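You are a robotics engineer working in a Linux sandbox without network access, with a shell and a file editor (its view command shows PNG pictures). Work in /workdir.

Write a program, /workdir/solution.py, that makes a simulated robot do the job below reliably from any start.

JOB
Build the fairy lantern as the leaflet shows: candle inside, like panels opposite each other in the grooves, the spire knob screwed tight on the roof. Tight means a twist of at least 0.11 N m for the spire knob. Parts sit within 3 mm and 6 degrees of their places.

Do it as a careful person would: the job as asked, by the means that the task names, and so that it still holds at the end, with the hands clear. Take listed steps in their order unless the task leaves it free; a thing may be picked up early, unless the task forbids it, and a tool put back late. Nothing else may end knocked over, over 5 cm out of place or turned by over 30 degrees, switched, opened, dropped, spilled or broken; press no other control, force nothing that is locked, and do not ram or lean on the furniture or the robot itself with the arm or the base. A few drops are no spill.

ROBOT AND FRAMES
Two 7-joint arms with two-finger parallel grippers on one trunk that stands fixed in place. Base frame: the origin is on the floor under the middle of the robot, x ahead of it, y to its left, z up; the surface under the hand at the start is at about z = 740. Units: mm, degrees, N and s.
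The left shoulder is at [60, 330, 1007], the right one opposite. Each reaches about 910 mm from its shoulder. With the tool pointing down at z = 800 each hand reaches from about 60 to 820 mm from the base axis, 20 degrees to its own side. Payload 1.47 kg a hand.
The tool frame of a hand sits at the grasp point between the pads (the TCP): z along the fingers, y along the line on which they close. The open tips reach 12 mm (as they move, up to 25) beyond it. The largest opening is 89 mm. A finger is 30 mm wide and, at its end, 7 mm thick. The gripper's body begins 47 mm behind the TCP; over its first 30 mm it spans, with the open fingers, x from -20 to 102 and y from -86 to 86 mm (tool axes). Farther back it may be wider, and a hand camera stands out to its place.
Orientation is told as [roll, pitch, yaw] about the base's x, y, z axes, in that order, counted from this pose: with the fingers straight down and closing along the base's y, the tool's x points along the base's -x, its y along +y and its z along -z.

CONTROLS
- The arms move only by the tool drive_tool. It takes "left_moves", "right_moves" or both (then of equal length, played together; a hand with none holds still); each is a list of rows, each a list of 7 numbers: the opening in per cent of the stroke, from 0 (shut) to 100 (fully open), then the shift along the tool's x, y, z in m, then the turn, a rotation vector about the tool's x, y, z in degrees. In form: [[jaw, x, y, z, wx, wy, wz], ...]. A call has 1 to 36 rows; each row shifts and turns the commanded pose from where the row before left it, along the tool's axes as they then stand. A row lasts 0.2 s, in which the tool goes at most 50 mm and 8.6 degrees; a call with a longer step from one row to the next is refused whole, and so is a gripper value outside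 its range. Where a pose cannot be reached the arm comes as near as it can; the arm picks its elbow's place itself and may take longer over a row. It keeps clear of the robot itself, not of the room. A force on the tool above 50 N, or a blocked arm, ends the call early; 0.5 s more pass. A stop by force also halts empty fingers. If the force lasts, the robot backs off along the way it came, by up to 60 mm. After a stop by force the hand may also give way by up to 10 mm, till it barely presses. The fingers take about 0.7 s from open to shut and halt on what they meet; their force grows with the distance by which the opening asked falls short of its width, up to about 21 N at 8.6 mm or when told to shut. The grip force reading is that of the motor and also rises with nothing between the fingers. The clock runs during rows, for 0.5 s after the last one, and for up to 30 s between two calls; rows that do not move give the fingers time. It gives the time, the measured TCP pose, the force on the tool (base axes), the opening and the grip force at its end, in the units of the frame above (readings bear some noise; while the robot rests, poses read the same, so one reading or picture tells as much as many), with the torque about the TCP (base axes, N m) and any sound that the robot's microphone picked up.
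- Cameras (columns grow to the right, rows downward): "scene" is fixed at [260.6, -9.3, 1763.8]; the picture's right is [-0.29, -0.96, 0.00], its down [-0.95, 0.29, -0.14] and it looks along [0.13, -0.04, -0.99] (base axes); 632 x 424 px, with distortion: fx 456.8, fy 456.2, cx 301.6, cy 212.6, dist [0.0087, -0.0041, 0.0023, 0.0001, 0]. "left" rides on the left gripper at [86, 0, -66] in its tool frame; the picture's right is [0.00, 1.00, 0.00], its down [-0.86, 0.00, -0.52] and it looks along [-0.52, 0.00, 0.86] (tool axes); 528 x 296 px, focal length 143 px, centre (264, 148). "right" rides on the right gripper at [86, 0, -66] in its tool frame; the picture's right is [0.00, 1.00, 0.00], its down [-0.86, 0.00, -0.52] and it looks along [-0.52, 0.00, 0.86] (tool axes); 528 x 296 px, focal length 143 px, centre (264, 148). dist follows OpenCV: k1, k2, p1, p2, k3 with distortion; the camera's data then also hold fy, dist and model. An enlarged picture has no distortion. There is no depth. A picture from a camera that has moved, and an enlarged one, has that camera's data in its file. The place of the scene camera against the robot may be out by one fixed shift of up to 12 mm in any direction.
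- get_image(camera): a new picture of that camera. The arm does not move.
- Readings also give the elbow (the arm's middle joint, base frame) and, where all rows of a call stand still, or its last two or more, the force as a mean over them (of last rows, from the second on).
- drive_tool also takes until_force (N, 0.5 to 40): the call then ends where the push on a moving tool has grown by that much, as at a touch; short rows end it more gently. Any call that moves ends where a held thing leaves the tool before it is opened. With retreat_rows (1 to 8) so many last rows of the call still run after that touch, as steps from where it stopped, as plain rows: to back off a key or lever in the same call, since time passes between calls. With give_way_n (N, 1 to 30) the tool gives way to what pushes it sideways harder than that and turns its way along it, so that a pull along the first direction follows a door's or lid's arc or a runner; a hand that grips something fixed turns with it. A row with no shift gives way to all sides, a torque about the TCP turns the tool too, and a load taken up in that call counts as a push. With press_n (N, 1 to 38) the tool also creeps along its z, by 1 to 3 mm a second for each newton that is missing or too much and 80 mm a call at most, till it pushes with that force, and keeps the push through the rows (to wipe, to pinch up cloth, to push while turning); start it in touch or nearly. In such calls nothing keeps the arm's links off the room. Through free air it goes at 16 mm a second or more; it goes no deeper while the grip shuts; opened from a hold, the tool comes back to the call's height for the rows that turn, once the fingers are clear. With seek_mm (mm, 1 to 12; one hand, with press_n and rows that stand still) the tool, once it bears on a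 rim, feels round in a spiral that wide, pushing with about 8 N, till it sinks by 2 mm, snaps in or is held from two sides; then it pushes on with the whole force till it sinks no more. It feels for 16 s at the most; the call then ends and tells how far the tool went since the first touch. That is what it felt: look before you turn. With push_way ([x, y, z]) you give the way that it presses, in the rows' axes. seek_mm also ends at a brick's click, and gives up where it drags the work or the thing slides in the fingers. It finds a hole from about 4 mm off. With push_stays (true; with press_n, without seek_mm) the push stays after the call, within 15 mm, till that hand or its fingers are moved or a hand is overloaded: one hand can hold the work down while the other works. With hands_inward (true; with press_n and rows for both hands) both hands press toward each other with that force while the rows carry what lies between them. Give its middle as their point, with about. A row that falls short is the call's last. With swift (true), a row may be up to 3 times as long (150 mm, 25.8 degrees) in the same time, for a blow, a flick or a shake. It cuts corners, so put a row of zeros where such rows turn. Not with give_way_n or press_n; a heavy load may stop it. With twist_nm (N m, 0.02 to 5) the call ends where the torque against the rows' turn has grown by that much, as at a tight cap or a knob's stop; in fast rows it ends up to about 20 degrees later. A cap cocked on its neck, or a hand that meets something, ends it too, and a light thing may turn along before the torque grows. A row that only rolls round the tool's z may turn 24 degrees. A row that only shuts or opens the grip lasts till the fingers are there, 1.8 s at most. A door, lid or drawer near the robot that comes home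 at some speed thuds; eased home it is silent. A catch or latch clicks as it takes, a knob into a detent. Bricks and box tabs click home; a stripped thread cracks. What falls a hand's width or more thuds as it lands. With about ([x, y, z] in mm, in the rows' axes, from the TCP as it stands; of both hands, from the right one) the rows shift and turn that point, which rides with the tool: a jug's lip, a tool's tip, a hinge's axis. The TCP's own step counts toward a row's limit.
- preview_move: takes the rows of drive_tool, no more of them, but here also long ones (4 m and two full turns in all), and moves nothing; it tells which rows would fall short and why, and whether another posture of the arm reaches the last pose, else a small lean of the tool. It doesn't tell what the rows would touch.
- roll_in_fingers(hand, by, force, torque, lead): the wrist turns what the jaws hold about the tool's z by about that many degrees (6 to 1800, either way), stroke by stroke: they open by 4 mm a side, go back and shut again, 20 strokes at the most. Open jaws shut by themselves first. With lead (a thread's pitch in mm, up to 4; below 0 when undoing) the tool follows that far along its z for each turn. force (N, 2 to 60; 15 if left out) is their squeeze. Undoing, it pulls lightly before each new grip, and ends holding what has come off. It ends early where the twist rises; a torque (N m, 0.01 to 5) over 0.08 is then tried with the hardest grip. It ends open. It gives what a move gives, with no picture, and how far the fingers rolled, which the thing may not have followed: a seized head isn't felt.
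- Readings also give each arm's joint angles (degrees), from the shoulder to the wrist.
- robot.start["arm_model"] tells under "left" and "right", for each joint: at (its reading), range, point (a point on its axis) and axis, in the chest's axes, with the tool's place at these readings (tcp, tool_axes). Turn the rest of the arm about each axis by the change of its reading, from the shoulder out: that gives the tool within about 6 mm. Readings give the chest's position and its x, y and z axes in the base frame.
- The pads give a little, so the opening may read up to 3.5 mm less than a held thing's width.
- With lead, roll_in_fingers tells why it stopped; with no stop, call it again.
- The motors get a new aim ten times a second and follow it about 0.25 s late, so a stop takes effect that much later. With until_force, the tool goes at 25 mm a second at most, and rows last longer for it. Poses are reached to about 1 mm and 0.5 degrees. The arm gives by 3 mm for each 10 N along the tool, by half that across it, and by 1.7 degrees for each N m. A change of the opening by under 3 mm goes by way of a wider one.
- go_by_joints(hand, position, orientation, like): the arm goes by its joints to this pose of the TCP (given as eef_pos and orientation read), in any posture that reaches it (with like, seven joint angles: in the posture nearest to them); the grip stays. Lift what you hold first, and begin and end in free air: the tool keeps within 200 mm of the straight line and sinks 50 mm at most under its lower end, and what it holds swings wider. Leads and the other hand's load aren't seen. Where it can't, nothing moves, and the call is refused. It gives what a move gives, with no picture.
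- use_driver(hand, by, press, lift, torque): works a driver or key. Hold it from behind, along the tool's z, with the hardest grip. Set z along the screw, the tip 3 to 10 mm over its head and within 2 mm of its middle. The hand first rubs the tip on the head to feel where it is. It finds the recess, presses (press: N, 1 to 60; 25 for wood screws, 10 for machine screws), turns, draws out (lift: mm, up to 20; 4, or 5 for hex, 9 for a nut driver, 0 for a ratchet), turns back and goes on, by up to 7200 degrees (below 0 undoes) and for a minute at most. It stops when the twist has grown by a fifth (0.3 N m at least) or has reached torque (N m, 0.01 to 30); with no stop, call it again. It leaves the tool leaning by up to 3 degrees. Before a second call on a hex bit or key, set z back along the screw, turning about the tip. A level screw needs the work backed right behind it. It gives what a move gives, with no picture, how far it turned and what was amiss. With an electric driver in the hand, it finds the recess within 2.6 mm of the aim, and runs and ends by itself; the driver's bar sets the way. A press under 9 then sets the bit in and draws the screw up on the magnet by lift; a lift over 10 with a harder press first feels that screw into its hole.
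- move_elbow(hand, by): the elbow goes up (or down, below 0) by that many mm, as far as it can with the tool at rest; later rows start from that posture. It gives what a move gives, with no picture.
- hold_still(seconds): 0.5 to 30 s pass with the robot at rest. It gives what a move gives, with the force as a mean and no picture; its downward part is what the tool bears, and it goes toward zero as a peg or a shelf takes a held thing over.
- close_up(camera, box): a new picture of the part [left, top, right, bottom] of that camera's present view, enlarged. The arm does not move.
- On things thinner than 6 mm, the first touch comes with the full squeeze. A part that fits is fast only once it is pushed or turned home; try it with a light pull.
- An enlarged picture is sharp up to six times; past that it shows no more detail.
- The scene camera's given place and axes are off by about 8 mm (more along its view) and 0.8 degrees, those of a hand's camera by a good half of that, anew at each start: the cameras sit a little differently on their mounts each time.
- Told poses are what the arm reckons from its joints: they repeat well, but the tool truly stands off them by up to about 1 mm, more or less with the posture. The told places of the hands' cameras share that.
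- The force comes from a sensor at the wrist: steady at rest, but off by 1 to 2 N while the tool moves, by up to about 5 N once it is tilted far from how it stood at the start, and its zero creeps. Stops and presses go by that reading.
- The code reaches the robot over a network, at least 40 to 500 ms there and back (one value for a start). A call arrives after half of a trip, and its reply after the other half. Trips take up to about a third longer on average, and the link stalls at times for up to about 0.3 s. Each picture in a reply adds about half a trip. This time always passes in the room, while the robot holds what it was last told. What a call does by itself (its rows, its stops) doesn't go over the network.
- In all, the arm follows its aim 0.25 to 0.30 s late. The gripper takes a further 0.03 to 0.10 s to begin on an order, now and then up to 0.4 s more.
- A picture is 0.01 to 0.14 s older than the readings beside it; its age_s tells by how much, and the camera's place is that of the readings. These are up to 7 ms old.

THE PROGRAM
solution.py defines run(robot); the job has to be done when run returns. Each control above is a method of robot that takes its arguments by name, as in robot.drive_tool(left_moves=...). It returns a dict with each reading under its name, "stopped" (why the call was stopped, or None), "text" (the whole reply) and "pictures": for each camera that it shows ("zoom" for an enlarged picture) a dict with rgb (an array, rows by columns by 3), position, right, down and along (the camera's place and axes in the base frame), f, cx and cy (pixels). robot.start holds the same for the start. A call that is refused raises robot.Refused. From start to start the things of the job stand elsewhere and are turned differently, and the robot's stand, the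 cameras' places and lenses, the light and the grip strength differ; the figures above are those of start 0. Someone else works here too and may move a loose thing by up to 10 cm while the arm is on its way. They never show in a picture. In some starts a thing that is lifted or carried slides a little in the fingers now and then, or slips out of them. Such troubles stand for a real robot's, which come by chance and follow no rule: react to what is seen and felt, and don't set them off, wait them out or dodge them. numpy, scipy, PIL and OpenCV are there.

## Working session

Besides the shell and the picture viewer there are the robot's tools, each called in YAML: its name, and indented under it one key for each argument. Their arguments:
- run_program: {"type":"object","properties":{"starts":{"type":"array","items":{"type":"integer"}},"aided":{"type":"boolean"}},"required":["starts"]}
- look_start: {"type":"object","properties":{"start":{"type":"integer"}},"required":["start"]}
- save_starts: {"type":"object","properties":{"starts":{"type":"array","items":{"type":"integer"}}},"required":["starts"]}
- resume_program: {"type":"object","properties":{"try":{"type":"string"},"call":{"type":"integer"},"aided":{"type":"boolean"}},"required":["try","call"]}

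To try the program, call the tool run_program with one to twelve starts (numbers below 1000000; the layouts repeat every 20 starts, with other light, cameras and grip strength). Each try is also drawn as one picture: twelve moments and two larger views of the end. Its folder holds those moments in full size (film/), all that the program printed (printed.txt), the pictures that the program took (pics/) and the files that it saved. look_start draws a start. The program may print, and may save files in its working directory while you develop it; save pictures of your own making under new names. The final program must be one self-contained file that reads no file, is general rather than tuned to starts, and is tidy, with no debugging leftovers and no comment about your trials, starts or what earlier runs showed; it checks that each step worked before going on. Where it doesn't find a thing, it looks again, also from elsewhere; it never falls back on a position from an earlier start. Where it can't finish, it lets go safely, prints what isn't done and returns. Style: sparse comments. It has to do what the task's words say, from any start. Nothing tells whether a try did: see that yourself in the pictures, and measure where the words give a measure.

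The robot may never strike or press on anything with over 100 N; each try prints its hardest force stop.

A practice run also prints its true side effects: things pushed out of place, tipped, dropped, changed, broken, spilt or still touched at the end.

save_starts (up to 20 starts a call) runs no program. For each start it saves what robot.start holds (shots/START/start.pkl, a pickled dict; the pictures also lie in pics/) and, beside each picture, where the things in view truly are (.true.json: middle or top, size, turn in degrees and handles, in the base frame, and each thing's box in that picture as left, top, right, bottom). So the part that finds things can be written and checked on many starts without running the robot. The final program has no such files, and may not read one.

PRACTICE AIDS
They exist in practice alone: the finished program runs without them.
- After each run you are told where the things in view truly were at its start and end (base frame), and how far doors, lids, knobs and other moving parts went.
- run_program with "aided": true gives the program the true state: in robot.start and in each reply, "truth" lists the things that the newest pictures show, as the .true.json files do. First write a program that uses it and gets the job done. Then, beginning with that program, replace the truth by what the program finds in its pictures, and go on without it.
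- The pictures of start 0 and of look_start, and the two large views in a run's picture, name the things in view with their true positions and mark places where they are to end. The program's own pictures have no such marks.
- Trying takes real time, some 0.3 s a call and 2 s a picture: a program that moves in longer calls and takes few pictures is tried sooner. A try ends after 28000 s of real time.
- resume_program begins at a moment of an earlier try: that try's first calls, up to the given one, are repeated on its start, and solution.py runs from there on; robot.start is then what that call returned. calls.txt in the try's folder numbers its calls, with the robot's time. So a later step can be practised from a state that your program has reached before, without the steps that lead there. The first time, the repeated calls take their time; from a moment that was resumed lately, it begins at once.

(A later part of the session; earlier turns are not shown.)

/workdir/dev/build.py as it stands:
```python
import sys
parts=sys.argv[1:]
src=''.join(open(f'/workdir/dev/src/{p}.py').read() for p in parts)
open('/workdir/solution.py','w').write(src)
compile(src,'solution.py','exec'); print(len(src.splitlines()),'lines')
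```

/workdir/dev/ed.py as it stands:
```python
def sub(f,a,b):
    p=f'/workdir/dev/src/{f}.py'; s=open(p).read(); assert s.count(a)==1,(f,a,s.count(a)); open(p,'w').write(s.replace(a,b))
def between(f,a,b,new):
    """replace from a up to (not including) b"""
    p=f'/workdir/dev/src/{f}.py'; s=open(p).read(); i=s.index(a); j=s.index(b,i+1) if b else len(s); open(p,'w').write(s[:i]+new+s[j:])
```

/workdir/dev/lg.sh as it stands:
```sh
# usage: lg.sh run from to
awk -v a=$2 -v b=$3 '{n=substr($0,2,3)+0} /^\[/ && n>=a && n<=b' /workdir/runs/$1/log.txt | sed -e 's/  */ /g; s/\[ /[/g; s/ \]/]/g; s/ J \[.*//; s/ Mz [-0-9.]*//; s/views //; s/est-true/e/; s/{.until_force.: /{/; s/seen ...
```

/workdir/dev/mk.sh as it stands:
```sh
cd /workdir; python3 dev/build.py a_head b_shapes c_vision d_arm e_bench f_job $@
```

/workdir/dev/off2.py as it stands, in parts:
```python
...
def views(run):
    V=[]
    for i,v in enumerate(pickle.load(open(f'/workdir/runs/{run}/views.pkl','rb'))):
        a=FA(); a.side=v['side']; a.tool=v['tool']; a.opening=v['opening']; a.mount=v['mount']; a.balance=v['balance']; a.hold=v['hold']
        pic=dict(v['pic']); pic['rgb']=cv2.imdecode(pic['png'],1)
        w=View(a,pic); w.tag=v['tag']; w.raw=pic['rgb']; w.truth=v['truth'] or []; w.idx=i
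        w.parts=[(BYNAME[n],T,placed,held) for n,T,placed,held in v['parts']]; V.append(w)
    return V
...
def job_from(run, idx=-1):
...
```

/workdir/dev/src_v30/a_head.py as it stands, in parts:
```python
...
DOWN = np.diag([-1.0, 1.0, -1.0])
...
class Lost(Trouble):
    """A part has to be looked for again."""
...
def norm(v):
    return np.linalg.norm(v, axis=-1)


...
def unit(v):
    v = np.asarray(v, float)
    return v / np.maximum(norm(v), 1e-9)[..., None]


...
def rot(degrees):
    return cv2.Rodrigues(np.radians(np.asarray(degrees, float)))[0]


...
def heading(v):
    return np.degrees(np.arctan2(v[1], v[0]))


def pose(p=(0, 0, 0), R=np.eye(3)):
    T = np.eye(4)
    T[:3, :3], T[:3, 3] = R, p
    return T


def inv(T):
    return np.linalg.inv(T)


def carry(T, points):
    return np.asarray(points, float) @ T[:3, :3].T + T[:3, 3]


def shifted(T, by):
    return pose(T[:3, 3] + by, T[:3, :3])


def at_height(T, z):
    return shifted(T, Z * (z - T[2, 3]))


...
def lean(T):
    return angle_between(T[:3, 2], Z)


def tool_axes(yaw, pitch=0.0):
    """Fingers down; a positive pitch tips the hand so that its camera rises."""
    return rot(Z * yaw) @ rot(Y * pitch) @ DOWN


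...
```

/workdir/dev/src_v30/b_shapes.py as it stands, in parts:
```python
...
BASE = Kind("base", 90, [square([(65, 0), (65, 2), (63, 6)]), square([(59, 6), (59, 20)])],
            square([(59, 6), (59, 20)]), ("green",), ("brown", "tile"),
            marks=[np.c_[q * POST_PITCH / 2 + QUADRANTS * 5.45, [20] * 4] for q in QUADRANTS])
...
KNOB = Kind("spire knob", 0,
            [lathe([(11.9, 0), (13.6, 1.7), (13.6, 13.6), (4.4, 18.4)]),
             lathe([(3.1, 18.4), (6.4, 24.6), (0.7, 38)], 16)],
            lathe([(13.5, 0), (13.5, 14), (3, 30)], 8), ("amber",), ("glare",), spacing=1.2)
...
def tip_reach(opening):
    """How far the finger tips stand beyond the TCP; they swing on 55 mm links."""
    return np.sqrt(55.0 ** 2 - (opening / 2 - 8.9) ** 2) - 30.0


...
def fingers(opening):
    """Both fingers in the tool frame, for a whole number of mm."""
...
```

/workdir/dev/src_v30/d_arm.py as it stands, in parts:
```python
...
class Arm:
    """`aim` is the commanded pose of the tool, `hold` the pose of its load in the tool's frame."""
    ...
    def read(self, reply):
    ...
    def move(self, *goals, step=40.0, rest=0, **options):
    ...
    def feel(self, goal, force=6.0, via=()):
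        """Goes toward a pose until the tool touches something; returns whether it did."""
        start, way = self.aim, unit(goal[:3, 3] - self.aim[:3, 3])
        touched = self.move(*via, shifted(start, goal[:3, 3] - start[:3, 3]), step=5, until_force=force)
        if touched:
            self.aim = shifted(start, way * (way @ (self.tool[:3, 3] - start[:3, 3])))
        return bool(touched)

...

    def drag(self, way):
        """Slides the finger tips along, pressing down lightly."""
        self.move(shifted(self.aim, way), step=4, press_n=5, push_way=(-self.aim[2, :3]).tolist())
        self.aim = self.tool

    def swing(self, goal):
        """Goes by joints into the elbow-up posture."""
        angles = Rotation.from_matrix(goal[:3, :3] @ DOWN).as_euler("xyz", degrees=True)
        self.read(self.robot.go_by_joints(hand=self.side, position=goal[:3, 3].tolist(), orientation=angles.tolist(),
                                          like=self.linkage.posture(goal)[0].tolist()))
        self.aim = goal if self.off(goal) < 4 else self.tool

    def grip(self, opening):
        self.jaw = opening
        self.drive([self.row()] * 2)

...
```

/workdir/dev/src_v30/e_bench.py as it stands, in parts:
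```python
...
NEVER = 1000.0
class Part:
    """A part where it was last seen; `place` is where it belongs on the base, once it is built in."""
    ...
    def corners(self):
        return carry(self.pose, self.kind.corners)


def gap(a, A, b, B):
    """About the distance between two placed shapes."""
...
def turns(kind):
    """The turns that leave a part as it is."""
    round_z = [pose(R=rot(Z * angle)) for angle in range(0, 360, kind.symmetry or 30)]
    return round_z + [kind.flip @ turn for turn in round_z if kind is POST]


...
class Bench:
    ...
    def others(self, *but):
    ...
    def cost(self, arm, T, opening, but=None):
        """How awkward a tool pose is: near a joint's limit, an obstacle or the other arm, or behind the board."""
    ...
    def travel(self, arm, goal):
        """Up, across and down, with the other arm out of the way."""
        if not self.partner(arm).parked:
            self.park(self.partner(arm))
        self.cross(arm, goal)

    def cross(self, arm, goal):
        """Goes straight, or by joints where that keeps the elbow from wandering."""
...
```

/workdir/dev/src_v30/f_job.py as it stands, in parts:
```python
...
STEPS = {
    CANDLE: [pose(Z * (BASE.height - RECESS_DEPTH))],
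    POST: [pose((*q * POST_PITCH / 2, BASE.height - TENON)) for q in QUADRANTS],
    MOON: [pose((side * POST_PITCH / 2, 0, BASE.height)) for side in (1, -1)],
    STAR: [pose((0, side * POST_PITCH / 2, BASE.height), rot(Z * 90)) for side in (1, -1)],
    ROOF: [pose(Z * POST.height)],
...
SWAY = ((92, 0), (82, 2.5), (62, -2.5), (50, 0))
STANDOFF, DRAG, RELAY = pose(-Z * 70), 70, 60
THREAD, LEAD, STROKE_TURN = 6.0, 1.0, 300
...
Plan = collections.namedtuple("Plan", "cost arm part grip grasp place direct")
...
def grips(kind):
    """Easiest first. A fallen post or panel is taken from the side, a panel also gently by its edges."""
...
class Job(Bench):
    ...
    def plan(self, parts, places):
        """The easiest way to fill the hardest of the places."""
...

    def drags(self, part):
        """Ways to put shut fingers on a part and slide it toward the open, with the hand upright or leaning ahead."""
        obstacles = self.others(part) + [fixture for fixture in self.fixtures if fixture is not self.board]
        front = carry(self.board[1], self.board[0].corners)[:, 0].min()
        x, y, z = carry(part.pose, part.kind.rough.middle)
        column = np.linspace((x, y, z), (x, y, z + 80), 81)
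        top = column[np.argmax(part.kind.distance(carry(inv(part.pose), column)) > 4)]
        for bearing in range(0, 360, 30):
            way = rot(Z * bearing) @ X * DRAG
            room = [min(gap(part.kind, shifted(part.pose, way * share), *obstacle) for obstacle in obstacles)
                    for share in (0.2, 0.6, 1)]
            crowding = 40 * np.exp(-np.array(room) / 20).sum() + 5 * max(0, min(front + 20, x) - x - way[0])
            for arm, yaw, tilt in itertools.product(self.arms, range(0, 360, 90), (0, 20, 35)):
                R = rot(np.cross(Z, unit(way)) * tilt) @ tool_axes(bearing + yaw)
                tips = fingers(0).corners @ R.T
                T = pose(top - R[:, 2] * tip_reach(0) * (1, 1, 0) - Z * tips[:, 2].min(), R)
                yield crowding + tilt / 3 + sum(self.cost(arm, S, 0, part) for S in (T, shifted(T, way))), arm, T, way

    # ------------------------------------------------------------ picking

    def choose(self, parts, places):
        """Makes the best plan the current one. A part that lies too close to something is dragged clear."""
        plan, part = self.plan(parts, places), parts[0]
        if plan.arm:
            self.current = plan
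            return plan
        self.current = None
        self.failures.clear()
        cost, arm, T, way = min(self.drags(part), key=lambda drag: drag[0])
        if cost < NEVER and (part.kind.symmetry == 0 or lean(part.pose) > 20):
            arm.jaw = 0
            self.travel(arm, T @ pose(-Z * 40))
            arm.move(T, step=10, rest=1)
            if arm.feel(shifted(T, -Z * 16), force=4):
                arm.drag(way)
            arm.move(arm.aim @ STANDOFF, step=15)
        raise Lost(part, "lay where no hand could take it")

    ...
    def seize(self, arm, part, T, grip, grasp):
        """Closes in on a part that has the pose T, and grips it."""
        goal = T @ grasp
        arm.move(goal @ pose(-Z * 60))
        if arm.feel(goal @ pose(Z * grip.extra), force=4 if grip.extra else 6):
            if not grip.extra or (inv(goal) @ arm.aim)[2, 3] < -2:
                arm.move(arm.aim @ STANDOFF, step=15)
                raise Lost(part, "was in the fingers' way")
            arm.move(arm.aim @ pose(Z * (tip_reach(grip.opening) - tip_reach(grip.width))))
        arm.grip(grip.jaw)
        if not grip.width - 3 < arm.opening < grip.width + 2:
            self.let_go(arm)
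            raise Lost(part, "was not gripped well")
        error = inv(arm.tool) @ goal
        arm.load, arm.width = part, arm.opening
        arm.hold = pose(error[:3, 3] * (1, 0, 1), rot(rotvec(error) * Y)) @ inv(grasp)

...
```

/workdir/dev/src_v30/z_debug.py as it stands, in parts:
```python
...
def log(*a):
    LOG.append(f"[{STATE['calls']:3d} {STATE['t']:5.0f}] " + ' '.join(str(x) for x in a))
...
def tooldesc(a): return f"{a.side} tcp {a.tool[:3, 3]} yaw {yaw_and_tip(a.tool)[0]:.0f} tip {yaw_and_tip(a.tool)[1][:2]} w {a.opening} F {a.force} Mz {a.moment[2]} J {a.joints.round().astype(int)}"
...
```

resume_program:
  try: "020_start400"
  call: 384
  aided: true

```text
start 400: the program ran to its end; ended at 1402 s after 174 calls; force stops 0; side effects: none; picture: runs/032_start400/film.png
truly, at the start (base frame, mm): electric candle middle [289.0, -199.0, 777.0], turned -52.0 degrees; grooved post middle [330.0, 145.0, 813.0], turned -90.0 degrees; grooved post middle [400.0, 145.0, 813.0], turned -90.0 degrees; grooved post middle [470.0, 145.0, 813.0], turned -90.0 degrees; grooved post middle [540.0, 145.0, 813.0], turned -90.0 degrees; moon panel middle [327.0, 247.0, 803.0], turned -90.0 degrees; star panel middle [397.0, 247.0, 803.0], turned -90.0 degrees; moon panel middle [537.0, 247.0, 803.0], turned -90.0 degrees; star panel middle [467.0, 247.0, 803.0], turned -90.0 degrees; lantern roof middle [531.0, -205.0, 785.0], turned 75.0 degrees; spire knob middle [475.0, -333.0, 770.0], turned -38.0 degrees; lantern base middle [445.0, -15.0, 761.0], turned -90.0 degrees; lantern project board middle [435.0, -15.0, 754.0], turned -90.0 degrees; purple t-shirt middle [625.0, 494.0, 775.0], its own corners (two of the hem, then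 the upper outer ends) [[668.0, 494.0, 745.0], [625.0, 510.0, 745.0], [576.0, 574.0, 745.0], [636.0, 388.0, 747.0]], the middle of its top edge [575.0, 469.0, 745.0], 20% lying open; shirt basket middle [620.0, 490.0, 765.0], turned -90.0 degrees; lantern leaflet middle [774.0, 67.0, 873.0], turned -82.0 degrees
truly, at the end (base frame, mm): grooved post middle [489.0, 27.0, 821.0], turned -91.0 degrees; grooved post middle [402.0, -57.0, 821.0], turned -1.0 degrees; grooved post middle [488.0, -58.0, 821.0], turned 89.0 degrees; grooved post middle [403.0, 29.0, 821.0], turned -91.0 degrees; moon panel middle [489.0, -16.0, 820.0], turned 89.0 degrees; star panel middle [447.0, 28.0, 820.0], turned -1.0 degrees; moon panel middle [402.0, -14.0, 820.0], turned -91.0 degrees; star panel middle [445.0, -58.0, 820.0], turned -1.0 degrees; lantern roof middle [446.0, -15.0, 905.0], turned -92.0 degrees; spire knob middle [446.0, -15.0, 950.0], turned 141.0 degrees; green t-shirt middle [615.0, -524.0, 775.0], its own corners (two of the hem, then the upper outer ends) [[572.0, -524.0, 745.0], [615.0, -540.0, 745.0], [664.0, -604.0, 745.0], [604.0, -418.0, 747.0]], the middle of its top edge [665.0, -499.0, 745.0], 20% lying open; shirt basket middle [620.0, -520.0, 765.0], turned -90.0 degrees; purple t-shirt middle [625.0, 494.0, 775.0], its own corners (two of the hem, then the upper outer ends) [[668.0, 494.0, 745.0], [625.0, 510.0, 745.0], [576.0, 574.0, 745.0], [636.0, 388.0, 747.0]], the middle of its top edge [575.0, 469.0, 745.0], 20% lying open; shirt basket middle [620.0, 490.0, 765.0], turned -90.0 degrees
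Trying again: a spire knob slipped out of the fingers.
Trying again: a spire knob was in the fingers' way.
Trying again: a spire knob was in the fingers' way.
The lantern is built.
t 1401 calls 174 cpu 53
```

```bash
cd /workdir; sh dev/lg.sh 032_start400 8 100 190
```

```text
[9 924] seize right tcp [474.8 -332.5 778.1] yaw -90 tip [-0.1 0] w 26.7 F [-0.3 -0.4 -0.3]
[10 925] NOTE plan {('spire knob', 1)}
[11 932] NOTE forced drop spire knob row 19 of 24 [442.8 -14.9 953.3]
[11 932] TROUBLE in cross : a spire knob slipped out of the fingers
[19 946] find_again [422.6 -212.6 769.8] lean 73.5 yaw 26.5 | e [-13.4 16.4 8.8] tilt 118 yaw -100.0 cpu 4.2
[19 946] plan spire knob cost 79.6 left at [422.6 -212.6 769.8] pitch 0 w 27 -> [0 0 180] 
[27 968] fit spire knob [6, 7] sc 0.48 [60 41] moved [0.1 -1.3 -0.7 10.9 3.7 -0] [422.7 -213.8 770.8] lean 62.5 yaw 22.5 | e [-13.3 15.2 9.8] tilt 118 yaw -100.0
[27 968] fit spire knob [6, 7] sc 0.75 [82 74] moved [6.4 -6.3 13.4 17.6 21.5 0] [436.4 -228.9 759.9] lean 116.8 yaw 60.6 | e [0.4 0.1 -1.1] tilt 118 yaw -100.0
[27 968] plan spire knob cost 186.1 right at [436.4 -228.9 759.9] pitch 80 w 27 relay -> [0 0 180] 
[28 974] MISSED [467.8 -198.4 1038.3] yaw -165 left tcp [466.8 -197.8 1028.4] yaw -165 tip [-0 0.1] w 88.8 F [-0.2 -0.2 -0.6]
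[32 985] fit spire knob [6, 7, 8] sc 0.75 [82 72 74] moved [-0.4 0.1 -0.4 0.4 0.4 -0] [436.4 -228.7 760.4] lean 117.2 yaw 133.6 | e [0.4 0.3 -0.6] tilt 118 yaw -100.0
[34 990] drive 13 {6} STOPPED right tcp [446.3 -239.1 778.9] yaw 133 tip [27 25.8] w 46.8 F [-1.1 -1 0.3]
[35 992] TROUBLE in seize : a spire knob was in the fingers' way
[45 1010] find_again [436 -229.5 760.1] lean 116.5 yaw 59.5 | e [0 -0.5 -0.9] tilt 118 yaw -100.0 cpu 11.1
[45 1010] plan spire knob cost 195.8 right at [436 -229.5 760.1] pitch 80 w 27 relay -> [0 0 180] 
[49 1031] fit spire knob [12, 13] sc 0.76 [78 80] moved [0.2 0.2 -0.3 0.8 0.8 0] [436 -229.2 760.4] lean 117.6 yaw 60.3 | e [0 -0.2 -0.6] tilt 118 yaw -100.0
[49 1031] plan spire knob cost 198.1 right at [436 -229.2 760.4] pitch 80 w 27 relay -> [0 0 180] 
[53 1042] fit spire knob [12, 13, 14] sc 0.77 [79 80 76] moved [-0.2 0.2 -0.3 -0.2 0 0] [436.1 -228.9 760.7] lean 117.6 yaw 132.7 | e [0.1 0.1 -0.3] tilt 118 yaw -100.0
[55 1048] drive 12 {6} STOPPED right tcp [446.7 -239.4 778.9] yaw 133 tip [27.6 25.7] w 47.1 F [-1.1 -0.8 -0.3]
[56 1050] TROUBLE in seize : a spire knob was in the fingers' way
[66 1067] find_again [436.2 -229.3 760] lean 115.6 yaw 59.7 | e [0.2 -0.3 -1] tilt 118 yaw -100.0 cpu 12.4
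[66 1067] plan spire knob cost 243.7 right at [436.2 -229.3 760] pitch 80 w 27 relay -> [0 0 180] 
[70 1090] fit spire knob [18, 19] sc 0.76 [78 79] moved [0.1 -0 0.3 1.8 0.7 -0] [436.4 -229.4 759.8] lean 117.5 yaw 60.4 | e [0.4 -0.4 -1.2] tilt 118 yaw -100.0
[70 1090] plan spire knob cost 244.1 right at [436.4 -229.4 759.8] pitch 90 w 27 relay -> [0 0 180] 
[74 1102] fit spire knob [18, 19, 20] sc 0.75 [78 78 74] moved [-0.5 0.3 -0.6 -0.2 -0.1 0] [436.3 -229 760.6] lean 117.4 yaw 132.7 | e [0.3 -0 -0.4] tilt 118 yaw -100.0
[77 1109] seize right tcp [443.2 -236.6 780.2] yaw 133 tip [19.9 18.4] w 26.7 F [-1.4 -3 6.5]
[80 1120] drive 8 {4} STOPPED right tcp [445 -165.7 788.4] yaw -90 tip [78.1 -0.1] w 26.7 F [-0.3 -1.3 -1.4]
[82 1123] plan spire knob cost 44.3 left at [445 -144.1 783.7] pitch 0 w 27 -> [0 0 180] 
[90 1142] fit spire knob [21, 22] sc 0.73 [76 77] moved [-1.4 0.1 -13.9 -0.1 -12 0] [444.9 -148.4 770.4] lean 0.2 yaw 89.9 | e [-0.1 0.6 0.4] tilt 0 yaw -55.0
[90 1142] plan spire knob cost 36.1 left at [444.9 -148.4 770.4] pitch 0 w 27 -> [0 0 180] 
[94 1152] fit spire knob [21, 22, 23] sc 0.76 [76 78 78] moved [0.2 -0.1 -0.2 -0 0 0] [445.1 -148.5 770.2] lean 0.0 yaw 0.0 | e [0.1 0.5 0.2] tilt 0 yaw -55.0
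[97 1159] seize left tcp [444.8 -148.8 777.6] yaw 90 tip [0 0] w 26.7 F [-0.4 -0.4 -0.2]
[100 1168] track_load slid 0.0 [444.9 -14.5 971.7] lean 0.1 yaw -161.9 | e [-0.1 -0.5 0.7] tilt 0 yaw 143.0 
[100 1168] fit base [24] sc 0.77 [79] moved [1 -0.1 0 -0 -0 -0.1] [445.6 -14.7 761] lean 0.0 yaw -0.2 | e [0.6 0.3 0] tilt 0 yaw -90.0
```

```bash
cd /workdir; cat > /tmp/t1.py <<'E'
exec(open('/workdir/dev/off2.py').read())
W=views('032_start400')
for i,stop in ((8,(446.3,-239.1,778.9)),(14,(446.7,-239.4,778.9))):
    T=[T for k,T,_,_ in W[i].parts if k is KNOB][0]
    g=[g for g in grips(KNOB) if abs(g.cost-80/3)<.1]
    best=min((T@q for h in g for q in h.grasps),key=lambda G:norm(G[:3,3]-stop)+20*norm(G[:3,2]-W[i].arm.tool[:3,2]))
    print(best[:3,3],carry(inv(best),stop), carry(best,fingers(47).corners)[:,2].min())
E
python3 /tmp/t1.py
```

```text
[ 445.  -237.9  774.5] [-1.2 -0.1 -4.6] 747.0818551498434
[ 444.6 -238.5  774.8] [ 0.9  0.9 -4.5] 747.4297757236793
```

```bash
cd /workdir; cat > /tmp/e.py <<'E'
exec(open('/workdir/dev/ed.py').read())
sub('f_job','''            if not grip.extra or (inv(goal) @ arm.aim)[2, 3] < -2:''','''            if (inv(goal) @ arm.aim)[2, 3] < (-2 if grip.extra else -6):''')
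E
python3 /tmp/e.py; cat dev/ed.py
cat > dev/src/z_place.py <<'E'


# ================================================================ FORCED BAD PLACES (development only)
BAD = eval(open('/workdir/dev/bad.txt').read())
_put3 = Job.put
def _put4(s, arm, place):
    part = arm.load
    if BAD and BAD[0][0] == part.kind.name:
        _, x, y, yaw, tilt, up = BAD.pop(0)
        R = rot(Z * yaw) @ rot(Y * tilt)
        spot = s.base.pose[:3, 3] + (x, y, up)
        opts = [pose(spot - R @ part.kind.middle * (1, 1, 0) - Z * (part.kind.corners @ R[2]).min(), R) @ t for t in turns(part.kind)]
        T = min(opts, key=lambda T: s.cost(arm, T @ inv(arm.hold), arm.width + 8, part))
        log('NOTE bad place', T[:3, 3], s.cost(arm, T @ inv(arm.hold), arm.width + 8, part))
        goal = T @ inv(arm.hold)
        s.travel(arm, goal @ pose(-Z * 50)); arm.move(goal, step=10, rest=1); s.others(); arm.load = None; arm.grip(arm.width + 10); arm.move(arm.aim @ STANDOFF, step=15)
        raise Lost(part, 'was put in a bad place')
    return _put3(s, arm, place)
Job.put = _put4
E
echo "[('spire knob', -20, -84, -90, 65, 6), ('spire knob', -84, -30, 180, 65, 6), ('spire knob', 30, -84, -60, 65, 6)]" > dev/bad.txt; sh dev/mk.sh z_debug z_place z_resume z_cont
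```

```text
def sub(f,a,b):
    p=f'/workdir/dev/src/{f}.py'; s=open(p).read(); assert s.count(a)==1,(f,a,s.count(a)); open(p,'w').write(s.replace(a,b))
def between(f,a,b,new):
    """replace from a up to (not including) b"""
    p=f'/workdir/dev/src/{f}.py'; s=open(p).read(); i=s.index(a); j=s.index(b,i+1) if b else len(s); open(p,'w').write(s[:i]+new+s[j:])
1731 lines
```

resume_program:
  try: "020_start400"
  call: 384
  aided: true

```text
start 400: the program ran to its end; ended at 1456 s after 203 calls; force stops 0; side effects: none; picture: runs/033_start400/film.png
truly, at the start (base frame, mm): electric candle middle [289.0, -199.0, 777.0], turned -52.0 degrees; grooved post middle [330.0, 145.0, 813.0], turned -90.0 degrees; grooved post middle [400.0, 145.0, 813.0], turned -90.0 degrees; grooved post middle [470.0, 145.0, 813.0], turned -90.0 degrees; grooved post middle [540.0, 145.0, 813.0], turned -90.0 degrees; moon panel middle [327.0, 247.0, 803.0], turned -90.0 degrees; star panel middle [397.0, 247.0, 803.0], turned -90.0 degrees; moon panel middle [537.0, 247.0, 803.0], turned -90.0 degrees; star panel middle [467.0, 247.0, 803.0], turned -90.0 degrees; lantern roof middle [531.0, -205.0, 785.0], turned 75.0 degrees; spire knob middle [475.0, -333.0, 770.0], turned -38.0 degrees; lantern base middle [445.0, -15.0, 761.0], turned -90.0 degrees; lantern project board middle [435.0, -15.0, 754.0], turned -90.0 degrees; purple t-shirt middle [625.0, 494.0, 775.0], its own corners (two of the hem, then the upper outer ends) [[668.0, 494.0, 745.0], [625.0, 510.0, 745.0], [576.0, 574.0, 745.0], [636.0, 388.0, 747.0]], the middle of its top edge [575.0, 469.0, 745.0], 20% lying open; shirt basket middle [620.0, 490.0, 765.0], turned -90.0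 degrees; lantern leaflet middle [774.0, 67.0, 873.0], turned -82.0 degrees
truly, at the end (base frame, mm): grooved post middle [489.0, 28.0, 821.0], turned -91.0 degrees; grooved post middle [402.0, -57.0, 821.0], turned -2.0 degrees; grooved post middle [488.0, -58.0, 821.0], turned 89.0 degrees; grooved post middle [403.0, 29.0, 821.0], turned -91.0 degrees; moon panel middle [489.0, -16.0, 820.0], turned 90.0 degrees; star panel middle [446.0, 29.0, 820.0], turned 0.0 degrees; moon panel middle [402.0, -14.0, 820.0], turned -91.0 degrees; star panel middle [444.0, -58.0, 820.0], turned -1.0 degrees; lantern roof middle [446.0, -15.0, 905.0], turned -91.0 degrees; spire knob middle [446.0, -15.0, 950.0], turned -88.0 degrees; green t-shirt middle [615.0, -524.0, 775.0], its own corners (two of the hem, then the upper outer ends) [[572.0, -524.0, 745.0], [615.0, -540.0, 745.0], [664.0, -604.0, 745.0], [604.0, -418.0, 747.0]], the middle of its top edge [665.0, -499.0, 745.0], 20% lying open; shirt basket middle [620.0, -520.0, 765.0], turned -90.0 degrees; purple t-shirt middle [625.0, 494.0, 775.0], its own corners (two of the hem, then the upper outer ends) [[668.0, 494.0, 745.0], [625.0, 510.0, 745.0], [576.0, 574.0, 745.0], [636.0, 388.0, 747.0]], the middle of its top edge [575.0, 469.0, 745.0], 20% lying open; shirt basket middle [620.0, 490.0, 765.0], turned -90.0 degrees
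Trying again: a spire knob slipped out of the fingers.
Trying again: a spire knob was put in a bad place.
Trying again: a spire knob was put in a bad place.
Trying again: the left arm does not reach its goal.
The lantern is built.
t 1456 calls 203 cpu 48
```

```bash
cd /workdir; sh dev/lg.sh 033_start400 8 130 190 | grep -v " fit "
```

```text
[9 924] seize right tcp [475.4 -331.9 778.2] yaw -90 tip [-0.1 0] w 26.7 F [-0.4 -0.4 -0.1]
[10 925] TROUBLE in fetch : a spire knob slipped out of the fingers
[16 936] find_again [475.8 -333.2 771.2] lean 1.6 yaw 0.0 | e [-0.2 -0.2 1.2] tilt 0 yaw -34.0 cpu 8.4
[16 936] plan spire knob cost 16.8 right at [475.8 -333.2 771.2] pitch 0 w 27 -> [0 0 180] 
[22 956] plan spire knob cost 17.2 right at [475.6 -333.4 769.7] pitch 0 w 27 -> [0 0 180] 
[27 968] seize right tcp [475.4 -333.5 777.6] yaw -90 tip [0.2 0.1] w 26.7 F [-0.6 0.1 -0.9]
[28 969] NOTE bad place [424.6 -81.4 768.7] 66.33179369270158
[42 999] find_again [425.5 -115.5 760.4] lean 116.5 yaw 31.9 | e [-0.5 -0.5 0.4] tilt 117 yaw 42.0 cpu 8.2
[42 999] plan spire knob cost 243.8 right at [425.5 -115.5 760.4] pitch 90 w 27 relay -> [0 0 180] 
[46 1015] plan spire knob cost 244.9 right at [425.2 -114.9 760.1] pitch 90 w 27 relay -> [0 0 180] 
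[51 1027] seize right tcp [430.6 -122.6 780.2] yaw 124 tip [21.8 15.1] w 26.1 F [-1.8 -3.3 6.4]
[55 1041] drive 8 {4} STOPPED right tcp [443.7 -166.5 788.3] yaw -90 tip [78.1 0] w 26.1 F [-1.1 -0.7 0.4]
[57 1045] plan spire knob cost 41.1 left at [443.7 -144.6 784.3] pitch 0 w 27 -> [0 0 180] 
[65 1064] plan spire knob cost 36.4 left at [443.8 -149.4 770.1] pitch 0 w 27 -> [0 0 180] 
[72 1080] seize left tcp [443.8 -149.1 778.4] yaw 90 tip [-0 -0.1] w 26.1 F [-0.4 -0.5 -0.1]
[73 1081] NOTE bad place [377.8 -44.6 768.7] 60.671066116779876
[89 1120] find_again [346.3 -45.2 760.3] lean 116.4 yaw 137.1 | e [-0.7 -0.2 -0.7] tilt 118 yaw -83.0 cpu 10.0
[89 1120] plan spire knob cost 270.6 left at [346.3 -45.2 760.3] pitch 90 w 27 relay -> [0 0 180] 
[97 1146] plan spire knob cost 270.2 left at [347.1 -45.2 760.2] pitch 90 w 27 relay -> [0 0 180] 
[102 1160] seize left tcp [338.1 -45.9 780] yaw 1 tip [0.3 -26.2] w 26.1 F [-1.1 0 5.6]
[106 1175] drive 8 {4} STOPPED left tcp [423.5 -144.6 787.5] yaw -180 tip [-0 -77.8] w 26.1 F [0.7 -0.1 -0.2]
[108 1178] plan spire knob cost 46.0 left at [444.7 -144.6 783.6] pitch 0 w 27 -> [0 0 180] 
[114 1191] plan spire knob cost 43.8 left at [440.1 -144.5 770.4] pitch 0 w 27 -> [0 0 180] 
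[121 1207] seize left tcp [440.3 -144.6 777.7] yaw 90 tip [0 0] w 26.1 F [-0.3 -0.6 -0.5]
[122 1209] NOTE bad place [466 -83.7 768.7] 1000.0
[123 1212] MISSED [500.5 -143.6 800.9] yaw 30 left tcp [453.2 -142.9 988] yaw 77 tip [12.6 7.5] w 26.1 F [-0.2 -0.4 -1]
[124 1213] MISSED [453.2 -142.9 1048.4] yaw 77 left tcp [452.3 -142.4 990.8] yaw 77 tip [12.6 7.5] w 26.1 F [-0.2 -0.3 -0.8]
[125 1213] REFUSED go_by_joints it found no way there; nothing moved
[125 1213] TROUBLE in cross : the left arm does not reach its goal
[127 1221] track_load slid 5.8 [445.6 -13.6 966.6] lean 0.1 yaw -162.3 | e [0.6 -1.6 -2.4] tilt 3 yaw -87.0 
[129 1225] drive 6 {6.0} STOPPED left tcp [445.8 -15 967] yaw -72 tip [-0.3 -0.2] w 26.1 F [-0.5 -0.4 -0.3]
[129 1225] put dz 3.9 left tcp [445.8 -15 967] yaw -72 tip [-0.3 -0.2] w 26.1 F [-0.5 -0.4 -0.3]
[130 1226] twist -0.02 left tcp [445.5 -14.9 967.1] yaw -72 tip [0.1 0.1] w 26.1 F [-0.1 -0.6 -0.4]
```

```bash
cd /workdir; cat >> dev/src/z_place.py <<'E'
NOPLAN = [0]
_put5 = Job.put
def _put6(s, arm, place):
    try: return _put5(s, arm, place)
    except Lost as e:
        if 'bad place' in str(e): NOPLAN[0] = 2
        raise
Job.put = _put6
_plan = Job.plan
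def _plan2(s, parts, places):
    if NOPLAN[0]:
        NOPLAN[0] -= 1
        if NOPLAN[0] == 0: return Plan(NEVER, *[None] * 6)
    return _plan(s, parts, places)
Job.plan = _plan2
_drag = Arm.drag
def _drag2(s, way):
    log('NOTE drag', way, tooldesc(s)); _drag(s, way); log('NOTE dragged', tooldesc(s))
Arm.drag = _drag2
E
echo "[('spire knob', -20, -80, -90, 35, 6), ('spire knob', -84, -30, 180, 65, 6), ('spire knob', -20, -84, -90, 65, 6)]" > dev/bad.txt; sh dev/mk.sh z_debug z_place z_resume z_cont
```

```text
1750 lines
```

resume_program:
  try: "020_start400"
  call: 384
  aided: true

```text
start 400: the program ran to its end; ended at 1417 s after 182 calls; force stops 0; side effects: none; picture: runs/034_start400/film.png
truly, at the start (base frame, mm): electric candle middle [289.0, -199.0, 777.0], turned -52.0 degrees; grooved post middle [330.0, 145.0, 813.0], turned -90.0 degrees; grooved post middle [400.0, 145.0, 813.0], turned -90.0 degrees; grooved post middle [470.0, 145.0, 813.0], turned -90.0 degrees; grooved post middle [540.0, 145.0, 813.0], turned -90.0 degrees; moon panel middle [327.0, 247.0, 803.0], turned -90.0 degrees; star panel middle [397.0, 247.0, 803.0], turned -90.0 degrees; moon panel middle [537.0, 247.0, 803.0], turned -90.0 degrees; star panel middle [467.0, 247.0, 803.0], turned -90.0 degrees; lantern roof middle [531.0, -205.0, 785.0], turned 75.0 degrees; spire knob middle [475.0, -333.0, 770.0], turned -38.0 degrees; lantern base middle [445.0, -15.0, 761.0], turned -90.0 degrees; lantern project board middle [435.0, -15.0, 754.0], turned -90.0 degrees; purple t-shirt middle [625.0, 494.0, 775.0], its own corners (two of the hem, then the upper outer ends) [[668.0, 494.0, 745.0], [625.0, 510.0, 745.0], [576.0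, 574.0, 745.0], [636.0, 388.0, 747.0]], the middle of its top edge [575.0, 469.0, 745.0], 20% lying open; shirt basket middle [620.0, 490.0, 765.0], turned -90.0 degrees; lantern leaflet middle [774.0, 67.0, 873.0], turned -82.0 degrees
truly, at the end (base frame, mm): grooved post middle [489.0, 28.0, 821.0], turned -91.0 degrees; grooved post middle [402.0, -57.0, 821.0], turned -1.0 degrees; grooved post middle [488.0, -58.0, 821.0], turned 89.0 degrees; grooved post middle [403.0, 29.0, 821.0], turned -91.0 degrees; moon panel middle [488.0, -16.0, 820.0], turned 89.0 degrees; star panel middle [446.0, 28.0, 820.0], turned -1.0 degrees; moon panel middle [402.0, -14.0, 820.0], turned -91.0 degrees; star panel middle [444.0, -58.0, 820.0], turned -1.0 degrees; lantern roof middle [445.0, -15.0, 905.0], turned -92.0 degrees; spire knob middle [445.0, -15.0, 950.0], turned -149.0 degrees; green t-shirt middle [615.0, -524.0, 775.0], its own corners (two of the hem, then the upper outer ends) [[572.0, -524.0, 745.0], [615.0, -540.0, 745.0], [664.0, -604.0, 745.0], [604.0, -418.0, 747.0]], the middle of its top edge [665.0, -499.0, 745.0], 20% lying open; shirt basket middle [620.0, -520.0, 765.0], turned -90.0 degrees; purple t-shirt middle [625.0, 494.0, 775.0], its own corners (two of the hem, then the upper outer ends) [[668.0, 494.0, 745.0], [625.0, 510.0, 745.0], [576.0, 574.0, 745.0], [636.0, 388.0, 747.0]], the middle of its top edge [575.0, 469.0, 745.0], 20% lying open; shirt basket middle [620.0, 490.0, 765.0], turned -90.0 degrees
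Trying again: a spire knob slipped out of the fingers.
Trying again: a spire knob was put in a bad place.
Trying again: a spire knob lay where no hand could take it.
Trying again: the left arm does not reach its goal.
The lantern is built.
t 1417 calls 182 cpu 47
```

```bash
cd /workdir; sh dev/lg.sh 034_start400 8 230 190 | grep -v " fit " | grep -v twist
```

```text
[9 923] seize right tcp [475.4 -332.1 777.8] yaw -90 tip [-0.1 0] w 26.7 F [-0.4 -0.4 -0.3]
[10 925] NOTE bad place [424.6 -83.7 763.9] 57.58642297897631
[11 928] STOP drive_tool stopped in row 11 (right hand): the held thing left the tool; the commanded pose is now the measured one
[11 928] TROUBLE in cross : a spire knob slipped out of the fingers
[19 943] find_again [469.6 -299.1 770.3] lean 0.3 yaw -0.0 | e [-0.4 -0.1 0.3] tilt 0 yaw -75.0 cpu 8.5
[19 943] plan spire knob cost 17.2 right at [469.6 -299.1 770.3] pitch 0 w 27 -> [0 0 180] 
[23 960] plan spire knob cost 17.3 right at [469.8 -299.3 770.1] pitch 0 w 27 -> [0 0 180] 
[28 973] seize right tcp [469.6 -298.9 778] yaw -90 tip [0 0] w 26.1 F [-0.8 0 -1.1]
[29 974] NOTE bad place [377.8 -44.6 768.7] 74.58817688627356
[43 1007] find_again [348.1 -43.6 760.6] lean 115.7 yaw 136.4 | e [-1.9 0.4 -0.4] tilt 118 yaw -30.0 cpu 9.4
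[43 1007] plan spire knob cost 208.3 left at [348.1 -43.6 760.6] pitch 90 w 27 relay -> [0 0 180] 
[58 1054] drive 4 {4} STOPPED right tcp [346.3 -30.9 798.8] yaw 30 tip [-30.3 -17.5] w 0.0 F [-0.4 0.5 -0.5]
[58 1054] NOTE drag [-35 60.6 0] right tcp [346.3 -30.9 798.8] yaw 30 tip [-30.3 -17.5] w 0.0 F [-0.4 0.5 -0.5]
[59 1059] drive 18 {'press_n': 5} right tcp [312.8 28.4 773.7] yaw 30 tip [-30.7 -17.6] w 0.0 F [2 -3.5 4.7]
[59 1059] MISSED [311 29 798.8] yaw 30 right tcp [312.8 28.4 773.7] yaw 30 tip [-30.7 -17.6] w 0.0 F [2 -3.5 4.7]
[59 1059] NOTE dragged right tcp [312.8 28.4 773.7] yaw 30 tip [-30.7 -17.6] w 0.0 F [2 -3.5 4.7]
[60 1061] TROUBLE in fetch : a spire knob lay where no hand could take it
[70 1082] find_again [348.3 -43.3 760.1] lean 114.6 yaw -138.0 | e [-1.7 -0.3 0.1] tilt 117 yaw -35.0 cpu 9.5
[70 1082] plan spire knob cost 209.6 left at [348.3 -43.3 760.1] pitch 90 w 27 relay -> [0 0 180] 
[78 1108] plan spire knob cost 209.1 left at [349.2 -43.2 760.2] pitch 90 w 27 relay -> [0 0 180] 
[83 1122] seize left tcp [340.2 -44.1 780.1] yaw -3 tip [-1.6 -25.6] w 26.4 F [-1.6 0.2 5.3]
[87 1137] drive 8 {4} STOPPED left tcp [424.2 -144.9 787.4] yaw 180 tip [-0.3 -77.7] w 26.1 F [1.1 0.6 1.2]
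[89 1141] plan spire knob cost 39.7 left at [445.6 -145 783.3] pitch 0 w 27 -> [0 0 180] 
[95 1154] plan spire knob cost 38.6 left at [440.5 -144.5 770.1] pitch 0 w 27 -> [0 0 180] 
[102 1170] seize left tcp [440.5 -144.2 778.6] yaw 90 tip [-0 -0.1] w 26.1 F [-0.3 -0.3 -0.2]
[103 1171] NOTE bad place [424.6 -81.4 768.7] 1000.0
[104 1175] MISSED [424.9 -151.7 801.4] yaw -0 left tcp [434.2 -145.7 986.5] yaw 60 tip [21.4 -0] w 26.1 F [-0.3 -0.2 -0.5]
[105 1176] MISSED [434.2 -145.7 1048.5] yaw 60 left tcp [433.3 -145 989.3] yaw 60 tip [21.4 -0] w 26.1 F [-0.3 -0.2 -0.6]
[106 1176] REFUSED go_by_joints it found no way there; nothing moved
[106 1176] TROUBLE in cross : the left arm does not reach its goal
[108 1185] track_load slid -0.0 [445.1 -14.3 972.9] lean 0.3 yaw -162.2 | e [0.1 -0.3 -0.1] tilt 0 yaw -147.0 
[110 1189] drive 6 {6.0} STOPPED left tcp [445.2 -14.4 964.8] yaw -72 tip [-0.4 -0.1] w 26.1 F [-0.1 -0.3 -0.5]
[110 1189] put dz 6.3 left tcp [445.2 -14.4 964.8] yaw -72 tip [-0.4 -0.1] w 26.1 F [-0.1 -0.3 -0.5]
[180 1408] inspect ok 
```

```bash
cd /workdir; cat > /tmp/e.py <<'E'
exec(open('/workdir/dev/ed.py').read())
between('f_job','    def drags(self, part):','    # ------------------------------------------------------------ picking','''    def pushes(self, part):
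        """Ways to push a part into the open with shut fingers, the hand upright or leaning away from the base."""
        obstacles = self.others(part) + [fixture for fixture in self.fixtures if fixture is not self.board]
        front = carry(self.board[1], self.board[0].corners)[:, 0].min()
        body, floor = carry(part.pose, part.kind.rough.middle), part.corners[:, 2].min()
        hinge = unit(np.cross(Z, body - self.base.middle))
        for way in (rot(Z * bearing) @ X for bearing in range(0, 360, 15)):
            room = [min(gap(part.kind, shifted(part.pose, way * PUSH * share), *obstacle) for obstacle in obstacles)
                    for share in (0.2, 0.6, 1)]
            crowding = 30 * np.exp(-np.array(room) / 10).sum() + 5 * max(0, min(front + 20 - body[0], 0) - way[0] * PUSH)
            behind = ((body - part.corners) @ way).max() + 20
            for arm, side, tilt in itertools.product(self.arms * (crowding < NEVER / 4), (90, -90), (0, 20, 40)):
                R = rot(hinge * tilt) @ tool_axes(heading(way) + side)
                T = pose(body - way * behind - R[:, 2] * tip_reach(0), R)
                T = at_height(T, floor + 3 - (fingers(0).corners @ R[2]).min())
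                cost = crowding + tilt / 3 + self.cost(arm, T, 0)
                cost += cost < NEVER and sum(self.cost(arm, shifted(T, way * far), 0, part) for far in (behind, PUSH + 20))
                yield cost, arm, T, way * (PUSH + 12)

''')
between('f_job','''        cost, arm, T, way = min(self.drags''','''        raise Lost(part, "lay where''','''        cost, arm, T, way = min(self.pushes(part), key=lambda push: push[0], default=[NEVER] * 4)
        if cost < NEVER and (part.kind.symmetry == 0 or lean(part.pose) > 20):
            arm.jaw = 0
            self.travel(arm, T @ pose(-Z * 50))
            if arm.feel(T, force=4):
                arm.move(shifted(arm.aim, Z * 2))
            arm.feel(shifted(arm.aim, way))
            arm.move(arm.aim @ STANDOFF, step=15)
''')
sub('f_job','is dragged clear','is pushed clear')
sub('f_job','STANDOFF, DRAG, RELAY = pose(-Z * 70), 70, 60','STANDOFF, PUSH, RELAY = pose(-Z * 70), 50, 60')
between('d_arm','    def drag(self, way):','    def swing','')
E
python3 /tmp/e.py; python3 - <<'E'
s=open('/workdir/dev/src/z_place.py').read(); s=s[:s.index('_drag = Arm.drag')]; open('/workdir/dev/src/z_place.py','w').write(s)
E
cat > /tmp/t1.py <<'E'
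exec(open('/workdir/dev/off2.py').read())
J,V=job_from('019_start400',5 if 0 else -1)
W=views('023_start400'); w=W[8]
J.parts=[Part(k,T) for k,T,pl,h in W[-1].parts]; J.base=J.parts[0]
for p,(k,T,pl,h) in zip(J.parts,W[-1].parts):
    if pl: p.place=min(STEPS[k],key=lambda q:norm((J.base.pose@q)[:3,3]-T[:3,3]))
knob=[p for p in J.parts if p.kind is KNOB][0]
def lay(x,y,h):
    R=rot(Z*h)@rot(Y*117); knob.pose=pose(np.array([x,y,761])-R@KNOB.middle,R)
for x,y,h in ((384,-89,120),(384,-89,30),(445,-94,0),(445,-97,90),(445,-99,-90),(366,-15,90),(524,-15,90),(445,64,180),(420,105,180)):
    lay(x,y,h); t=time.time(); pl=J.plan([knob],STEPS[KNOB]); t1=time.time()
    c,arm,T,way=min(J.pushes(knob),key=lambda p:p[0],default=[NEVER]*4)
    print((x,y,h),'gap',round(gap(KNOB,knob.pose,BASE,J.base.pose),1),'plan',round(pl.cost),'push',round(c),c<NEVER and (arm.side,T[:3,3],round(lean(T@pose(R=DOWN))),way),round(t1-t,1),round(time.time()-t1,1))
E
python3 /tmp/t1.py
```

```text
Traceback (most recent call last):
  File "/tmp/t1.py", line 12, in <module>
    c,arm,T,way=min(J.pushes(knob),key=lambda p:p[0],default=[NEVER]*4)
                ~~~^^^^^^^^^^^^^^^^^^^^^^^^^^^^^^^^^^^^^^^^^^^^^^^^^^^^
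  File "f_job", line 180, in pushes
TypeError: can't multiply sequence by non-int of type 'numpy.bool'
```

```bash
cd /workdir; cat > /tmp/e.py <<'E'
exec(open('/workdir/dev/ed.py').read())
between('f_job','    def pushes(self, part):','    # ------------------------------------------------------------ picking','''    def pushes(self, part):
        """Ways to push a part into the open with shut fingers, the hand upright or leaning away from the base."""
        obstacles = self.others(part) + [fixture for fixture in self.fixtures if fixture is not self.board]
        front = carry(self.board[1], self.board[0].corners)[:, 0].min()
        body, floor = carry(part.pose, part.kind.rough.middle), part.corners[:, 2].min()
        hinge = unit(np.cross(Z, body - self.base.middle))
        for way in (rot(Z * bearing) @ X for bearing in range(0, 360, 15)):
            room = np.array([min(gap(part.kind, shifted(part.pose, way * far), *obstacle) for obstacle in obstacles)
                             for far in np.linspace(0, PUSH, 4)[1:]])
            crowding = 30 * np.exp(-room / 10).sum() + 5 * max(0, min(front + 20 - body[0], 0) - way[0] * PUSH)
            behind = ((body - part.corners) @ way).max() + 20
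            for arm, side, tilt in itertools.product(self.arms, (90, -90), (0, 20, 40)):
                R = rot(hinge * tilt) @ tool_axes(heading(way) + side)
                T = pose(body - way * behind - R[:, 2] * tip_reach(0), R)
                T = at_height(T, floor + 3 - (fingers(0).corners @ R[2]).min())
                cost = crowding + tilt / 3 + (crowding < NEVER and self.cost(arm, T, 0))
                if cost < NEVER:
                    cost += sum(self.cost(arm, shifted(T, way * far), 0, part) for far in (PUSH / 2, PUSH + 12))
                yield cost, arm, T, way * (PUSH + 12)

''')
sub('f_job',", default=[NEVER] * 4)",")")
E
python3 /tmp/e.py; python3 /tmp/t1.py
```

```text
(384, -89, 120) gap -1.3 plan 1000 push 169 ('left', array([ 418.4, -108.8,  782.9]), 20, array([-59.9,  16. ,   0. ])) 0.2 3.0
(384, -89, 30) gap 0.3 plan 1000 push 166 ('left', array([342.6, -78.1, 782.7]), 20, array([ 53.7, -31. ,   0. ])) 0.2 3.1
(445, -94, 0) gap 4.0 plan 1000 push 204 ('left', array([ 481.9, -102.3,  782.4]), 20, array([-62.,   0.,   0.])) 0.2 2.6
(445, -97, 90) gap 0.1 plan 1000 push 175 ('right', array([ 417.8, -100.4,  783.8]), 40, array([ 53.7, -31. ,   0. ])) 0.2 2.8
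(445, -99, -90) gap -0.3 plan 227 push 232 ('left', array([ 478.6, -103.7,  782.3]), 20, array([-62.,   0.,   0.])) 0.9 2.7
(366, -15, 90) gap 3.2 plan 1000 push 206 ('left', array([360.8,  19.4, 783.7]), 40, array([-16. , -59.9,   0. ])) 0.2 2.9
(524, -15, 90) gap 4.0 plan 1000 push 312 ('left', array([532.3,  21.8, 782.4]), 20, array([ -0., -62.,   0.])) 0.2 2.9
(445, 64, 180) gap 3.2 plan 1000 push 223 ('left', array([408.2,  72.3, 782.4]), 20, array([62.,  0.,  0.])) 0.2 2.7
(420, 105, 180) gap 40.8 plan 1000 push 170 ('left', array([382.8, 105. , 778.6]), 0, array([62.,  0.,  0.])) 0.2 2.1
```

```bash
cd /workdir; sed -i "s/NOPLAN\[0\] = 2/NOPLAN[0] = 2 * (len(BAD) % 2 == 0)/" dev/src/z_place.py; echo "[('spire knob', -84, -30, 180, 65, 6), ('spire knob', -30, -125, 180, 65, 6), ('spire knob', 25, -100, -20, 62, 6), ('spire knob', -100, 10, 110, 62, 6), ('spire knob', -20, 100, 160, 62, 6)]" > dev/bad.txt; sh dev/mk.sh z_debug z_place z_resume z_cont
```

```text
1743 lines
```

resume_program:
  try: "020_start400"
  call: 384
  aided: true

```text
start 400: the program ran to its end; ended at 1572 s after 250 calls; force stops 0; side effects: none; picture: runs/035_start400/film.png
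truly, at the start (base frame, mm): electric candle middle [289.0, -199.0, 777.0], turned -52.0 degrees; grooved post middle [330.0, 145.0, 813.0], turned -90.0 degrees; grooved post middle [400.0, 145.0, 813.0], turned -90.0 degrees; grooved post middle [470.0, 145.0, 813.0], turned -90.0 degrees; grooved post middle [540.0, 145.0, 813.0], turned -90.0 degrees; moon panel middle [327.0, 247.0, 803.0], turned -90.0 degrees; star panel middle [397.0, 247.0, 803.0], turned -90.0 degrees; moon panel middle [537.0, 247.0, 803.0], turned -90.0 degrees; star panel middle [467.0, 247.0, 803.0], turned -90.0 degrees; lantern roof middle [531.0, -205.0, 785.0], turned 75.0 degrees; spire knob middle [475.0, -333.0, 770.0], turned -38.0 degrees; lantern base middle [445.0, -15.0, 761.0], turned -90.0 degrees; lantern project board middle [435.0, -15.0, 754.0], turned -90.0 degrees; purple t-shirt middle [625.0, 494.0, 775.0], its own corners (two of the hem, then the upper outer ends) [[668.0, 494.0, 745.0], [625.0, 510.0, 745.0], [576.0, 574.0, 745.0], [636.0, 388.0, 747.0]], the middle of its top edge [575.0, 469.0, 745.0], 20% lying open; shirt basket middle [620.0, 490.0, 765.0], turned -90.0 degrees; lantern leaflet middle [774.0, 67.0, 873.0], turned -82.0 degrees
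truly, at the end (base frame, mm): grooved post middle [488.0, 28.0, 821.0], turned -90.0 degrees; grooved post middle [402.0, -58.0, 821.0], turned 0.0 degrees; grooved post middle [488.0, -58.0, 821.0], turned 91.0 degrees; grooved post middle [403.0, 28.0, 821.0], turned -90.0 degrees; moon panel middle [488.0, -14.0, 820.0], turned 90.0 degrees; star panel middle [446.0, 28.0, 821.0], turned 1.0 degrees; moon panel middle [402.0, -16.0, 820.0], turned -90.0 degrees; star panel middle [446.0, -58.0, 820.0], turned 1.0 degrees; lantern roof middle [446.0, -15.0, 905.0], turned -90.0 degrees; spire knob middle [333.0, 1.0, 770.0], turned -70.0 degrees; green t-shirt middle [615.0, -524.0, 775.0], its own corners (two of the hem, then the upper outer ends) [[572.0, -524.0, 745.0], [615.0, -540.0, 745.0], [664.0, -604.0, 745.0], [604.0, -418.0, 747.0]], the middle of its top edge [665.0, -499.0, 745.0], 20% lying open; shirt basket middle [620.0, -520.0, 765.0], turned -90.0 degrees; purple t-shirt middle [625.0, 494.0, 775.0], its own corners (two of the hem, then the upper outer ends) [[668.0, 494.0, 745.0], [625.0, 510.0, 745.0], [576.0, 574.0, 745.0], [636.0, 388.0, 747.0]], the middle of its top edge [575.0, 469.0, 745.0], 20% lying open; shirt basket middle [620.0, 490.0, 765.0], turned -90.0 degrees
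Trying again: a spire knob was put in a bad place.
Trying again: a spire knob lay where no hand could take it.
Trying again: a spire knob was put in a bad place.
Trying again: a spire knob was put in a bad place.
Trying again: a spire knob lay where no hand could take it.
Trying again: a spire knob slipped out of the fingers.
Trying again: a spire knob slipped out of the fingers.
Trying again: a spire knob was in the fingers' way.
Stopped a spire knob cannot be built in
t 1572 calls 250 cpu 115
```

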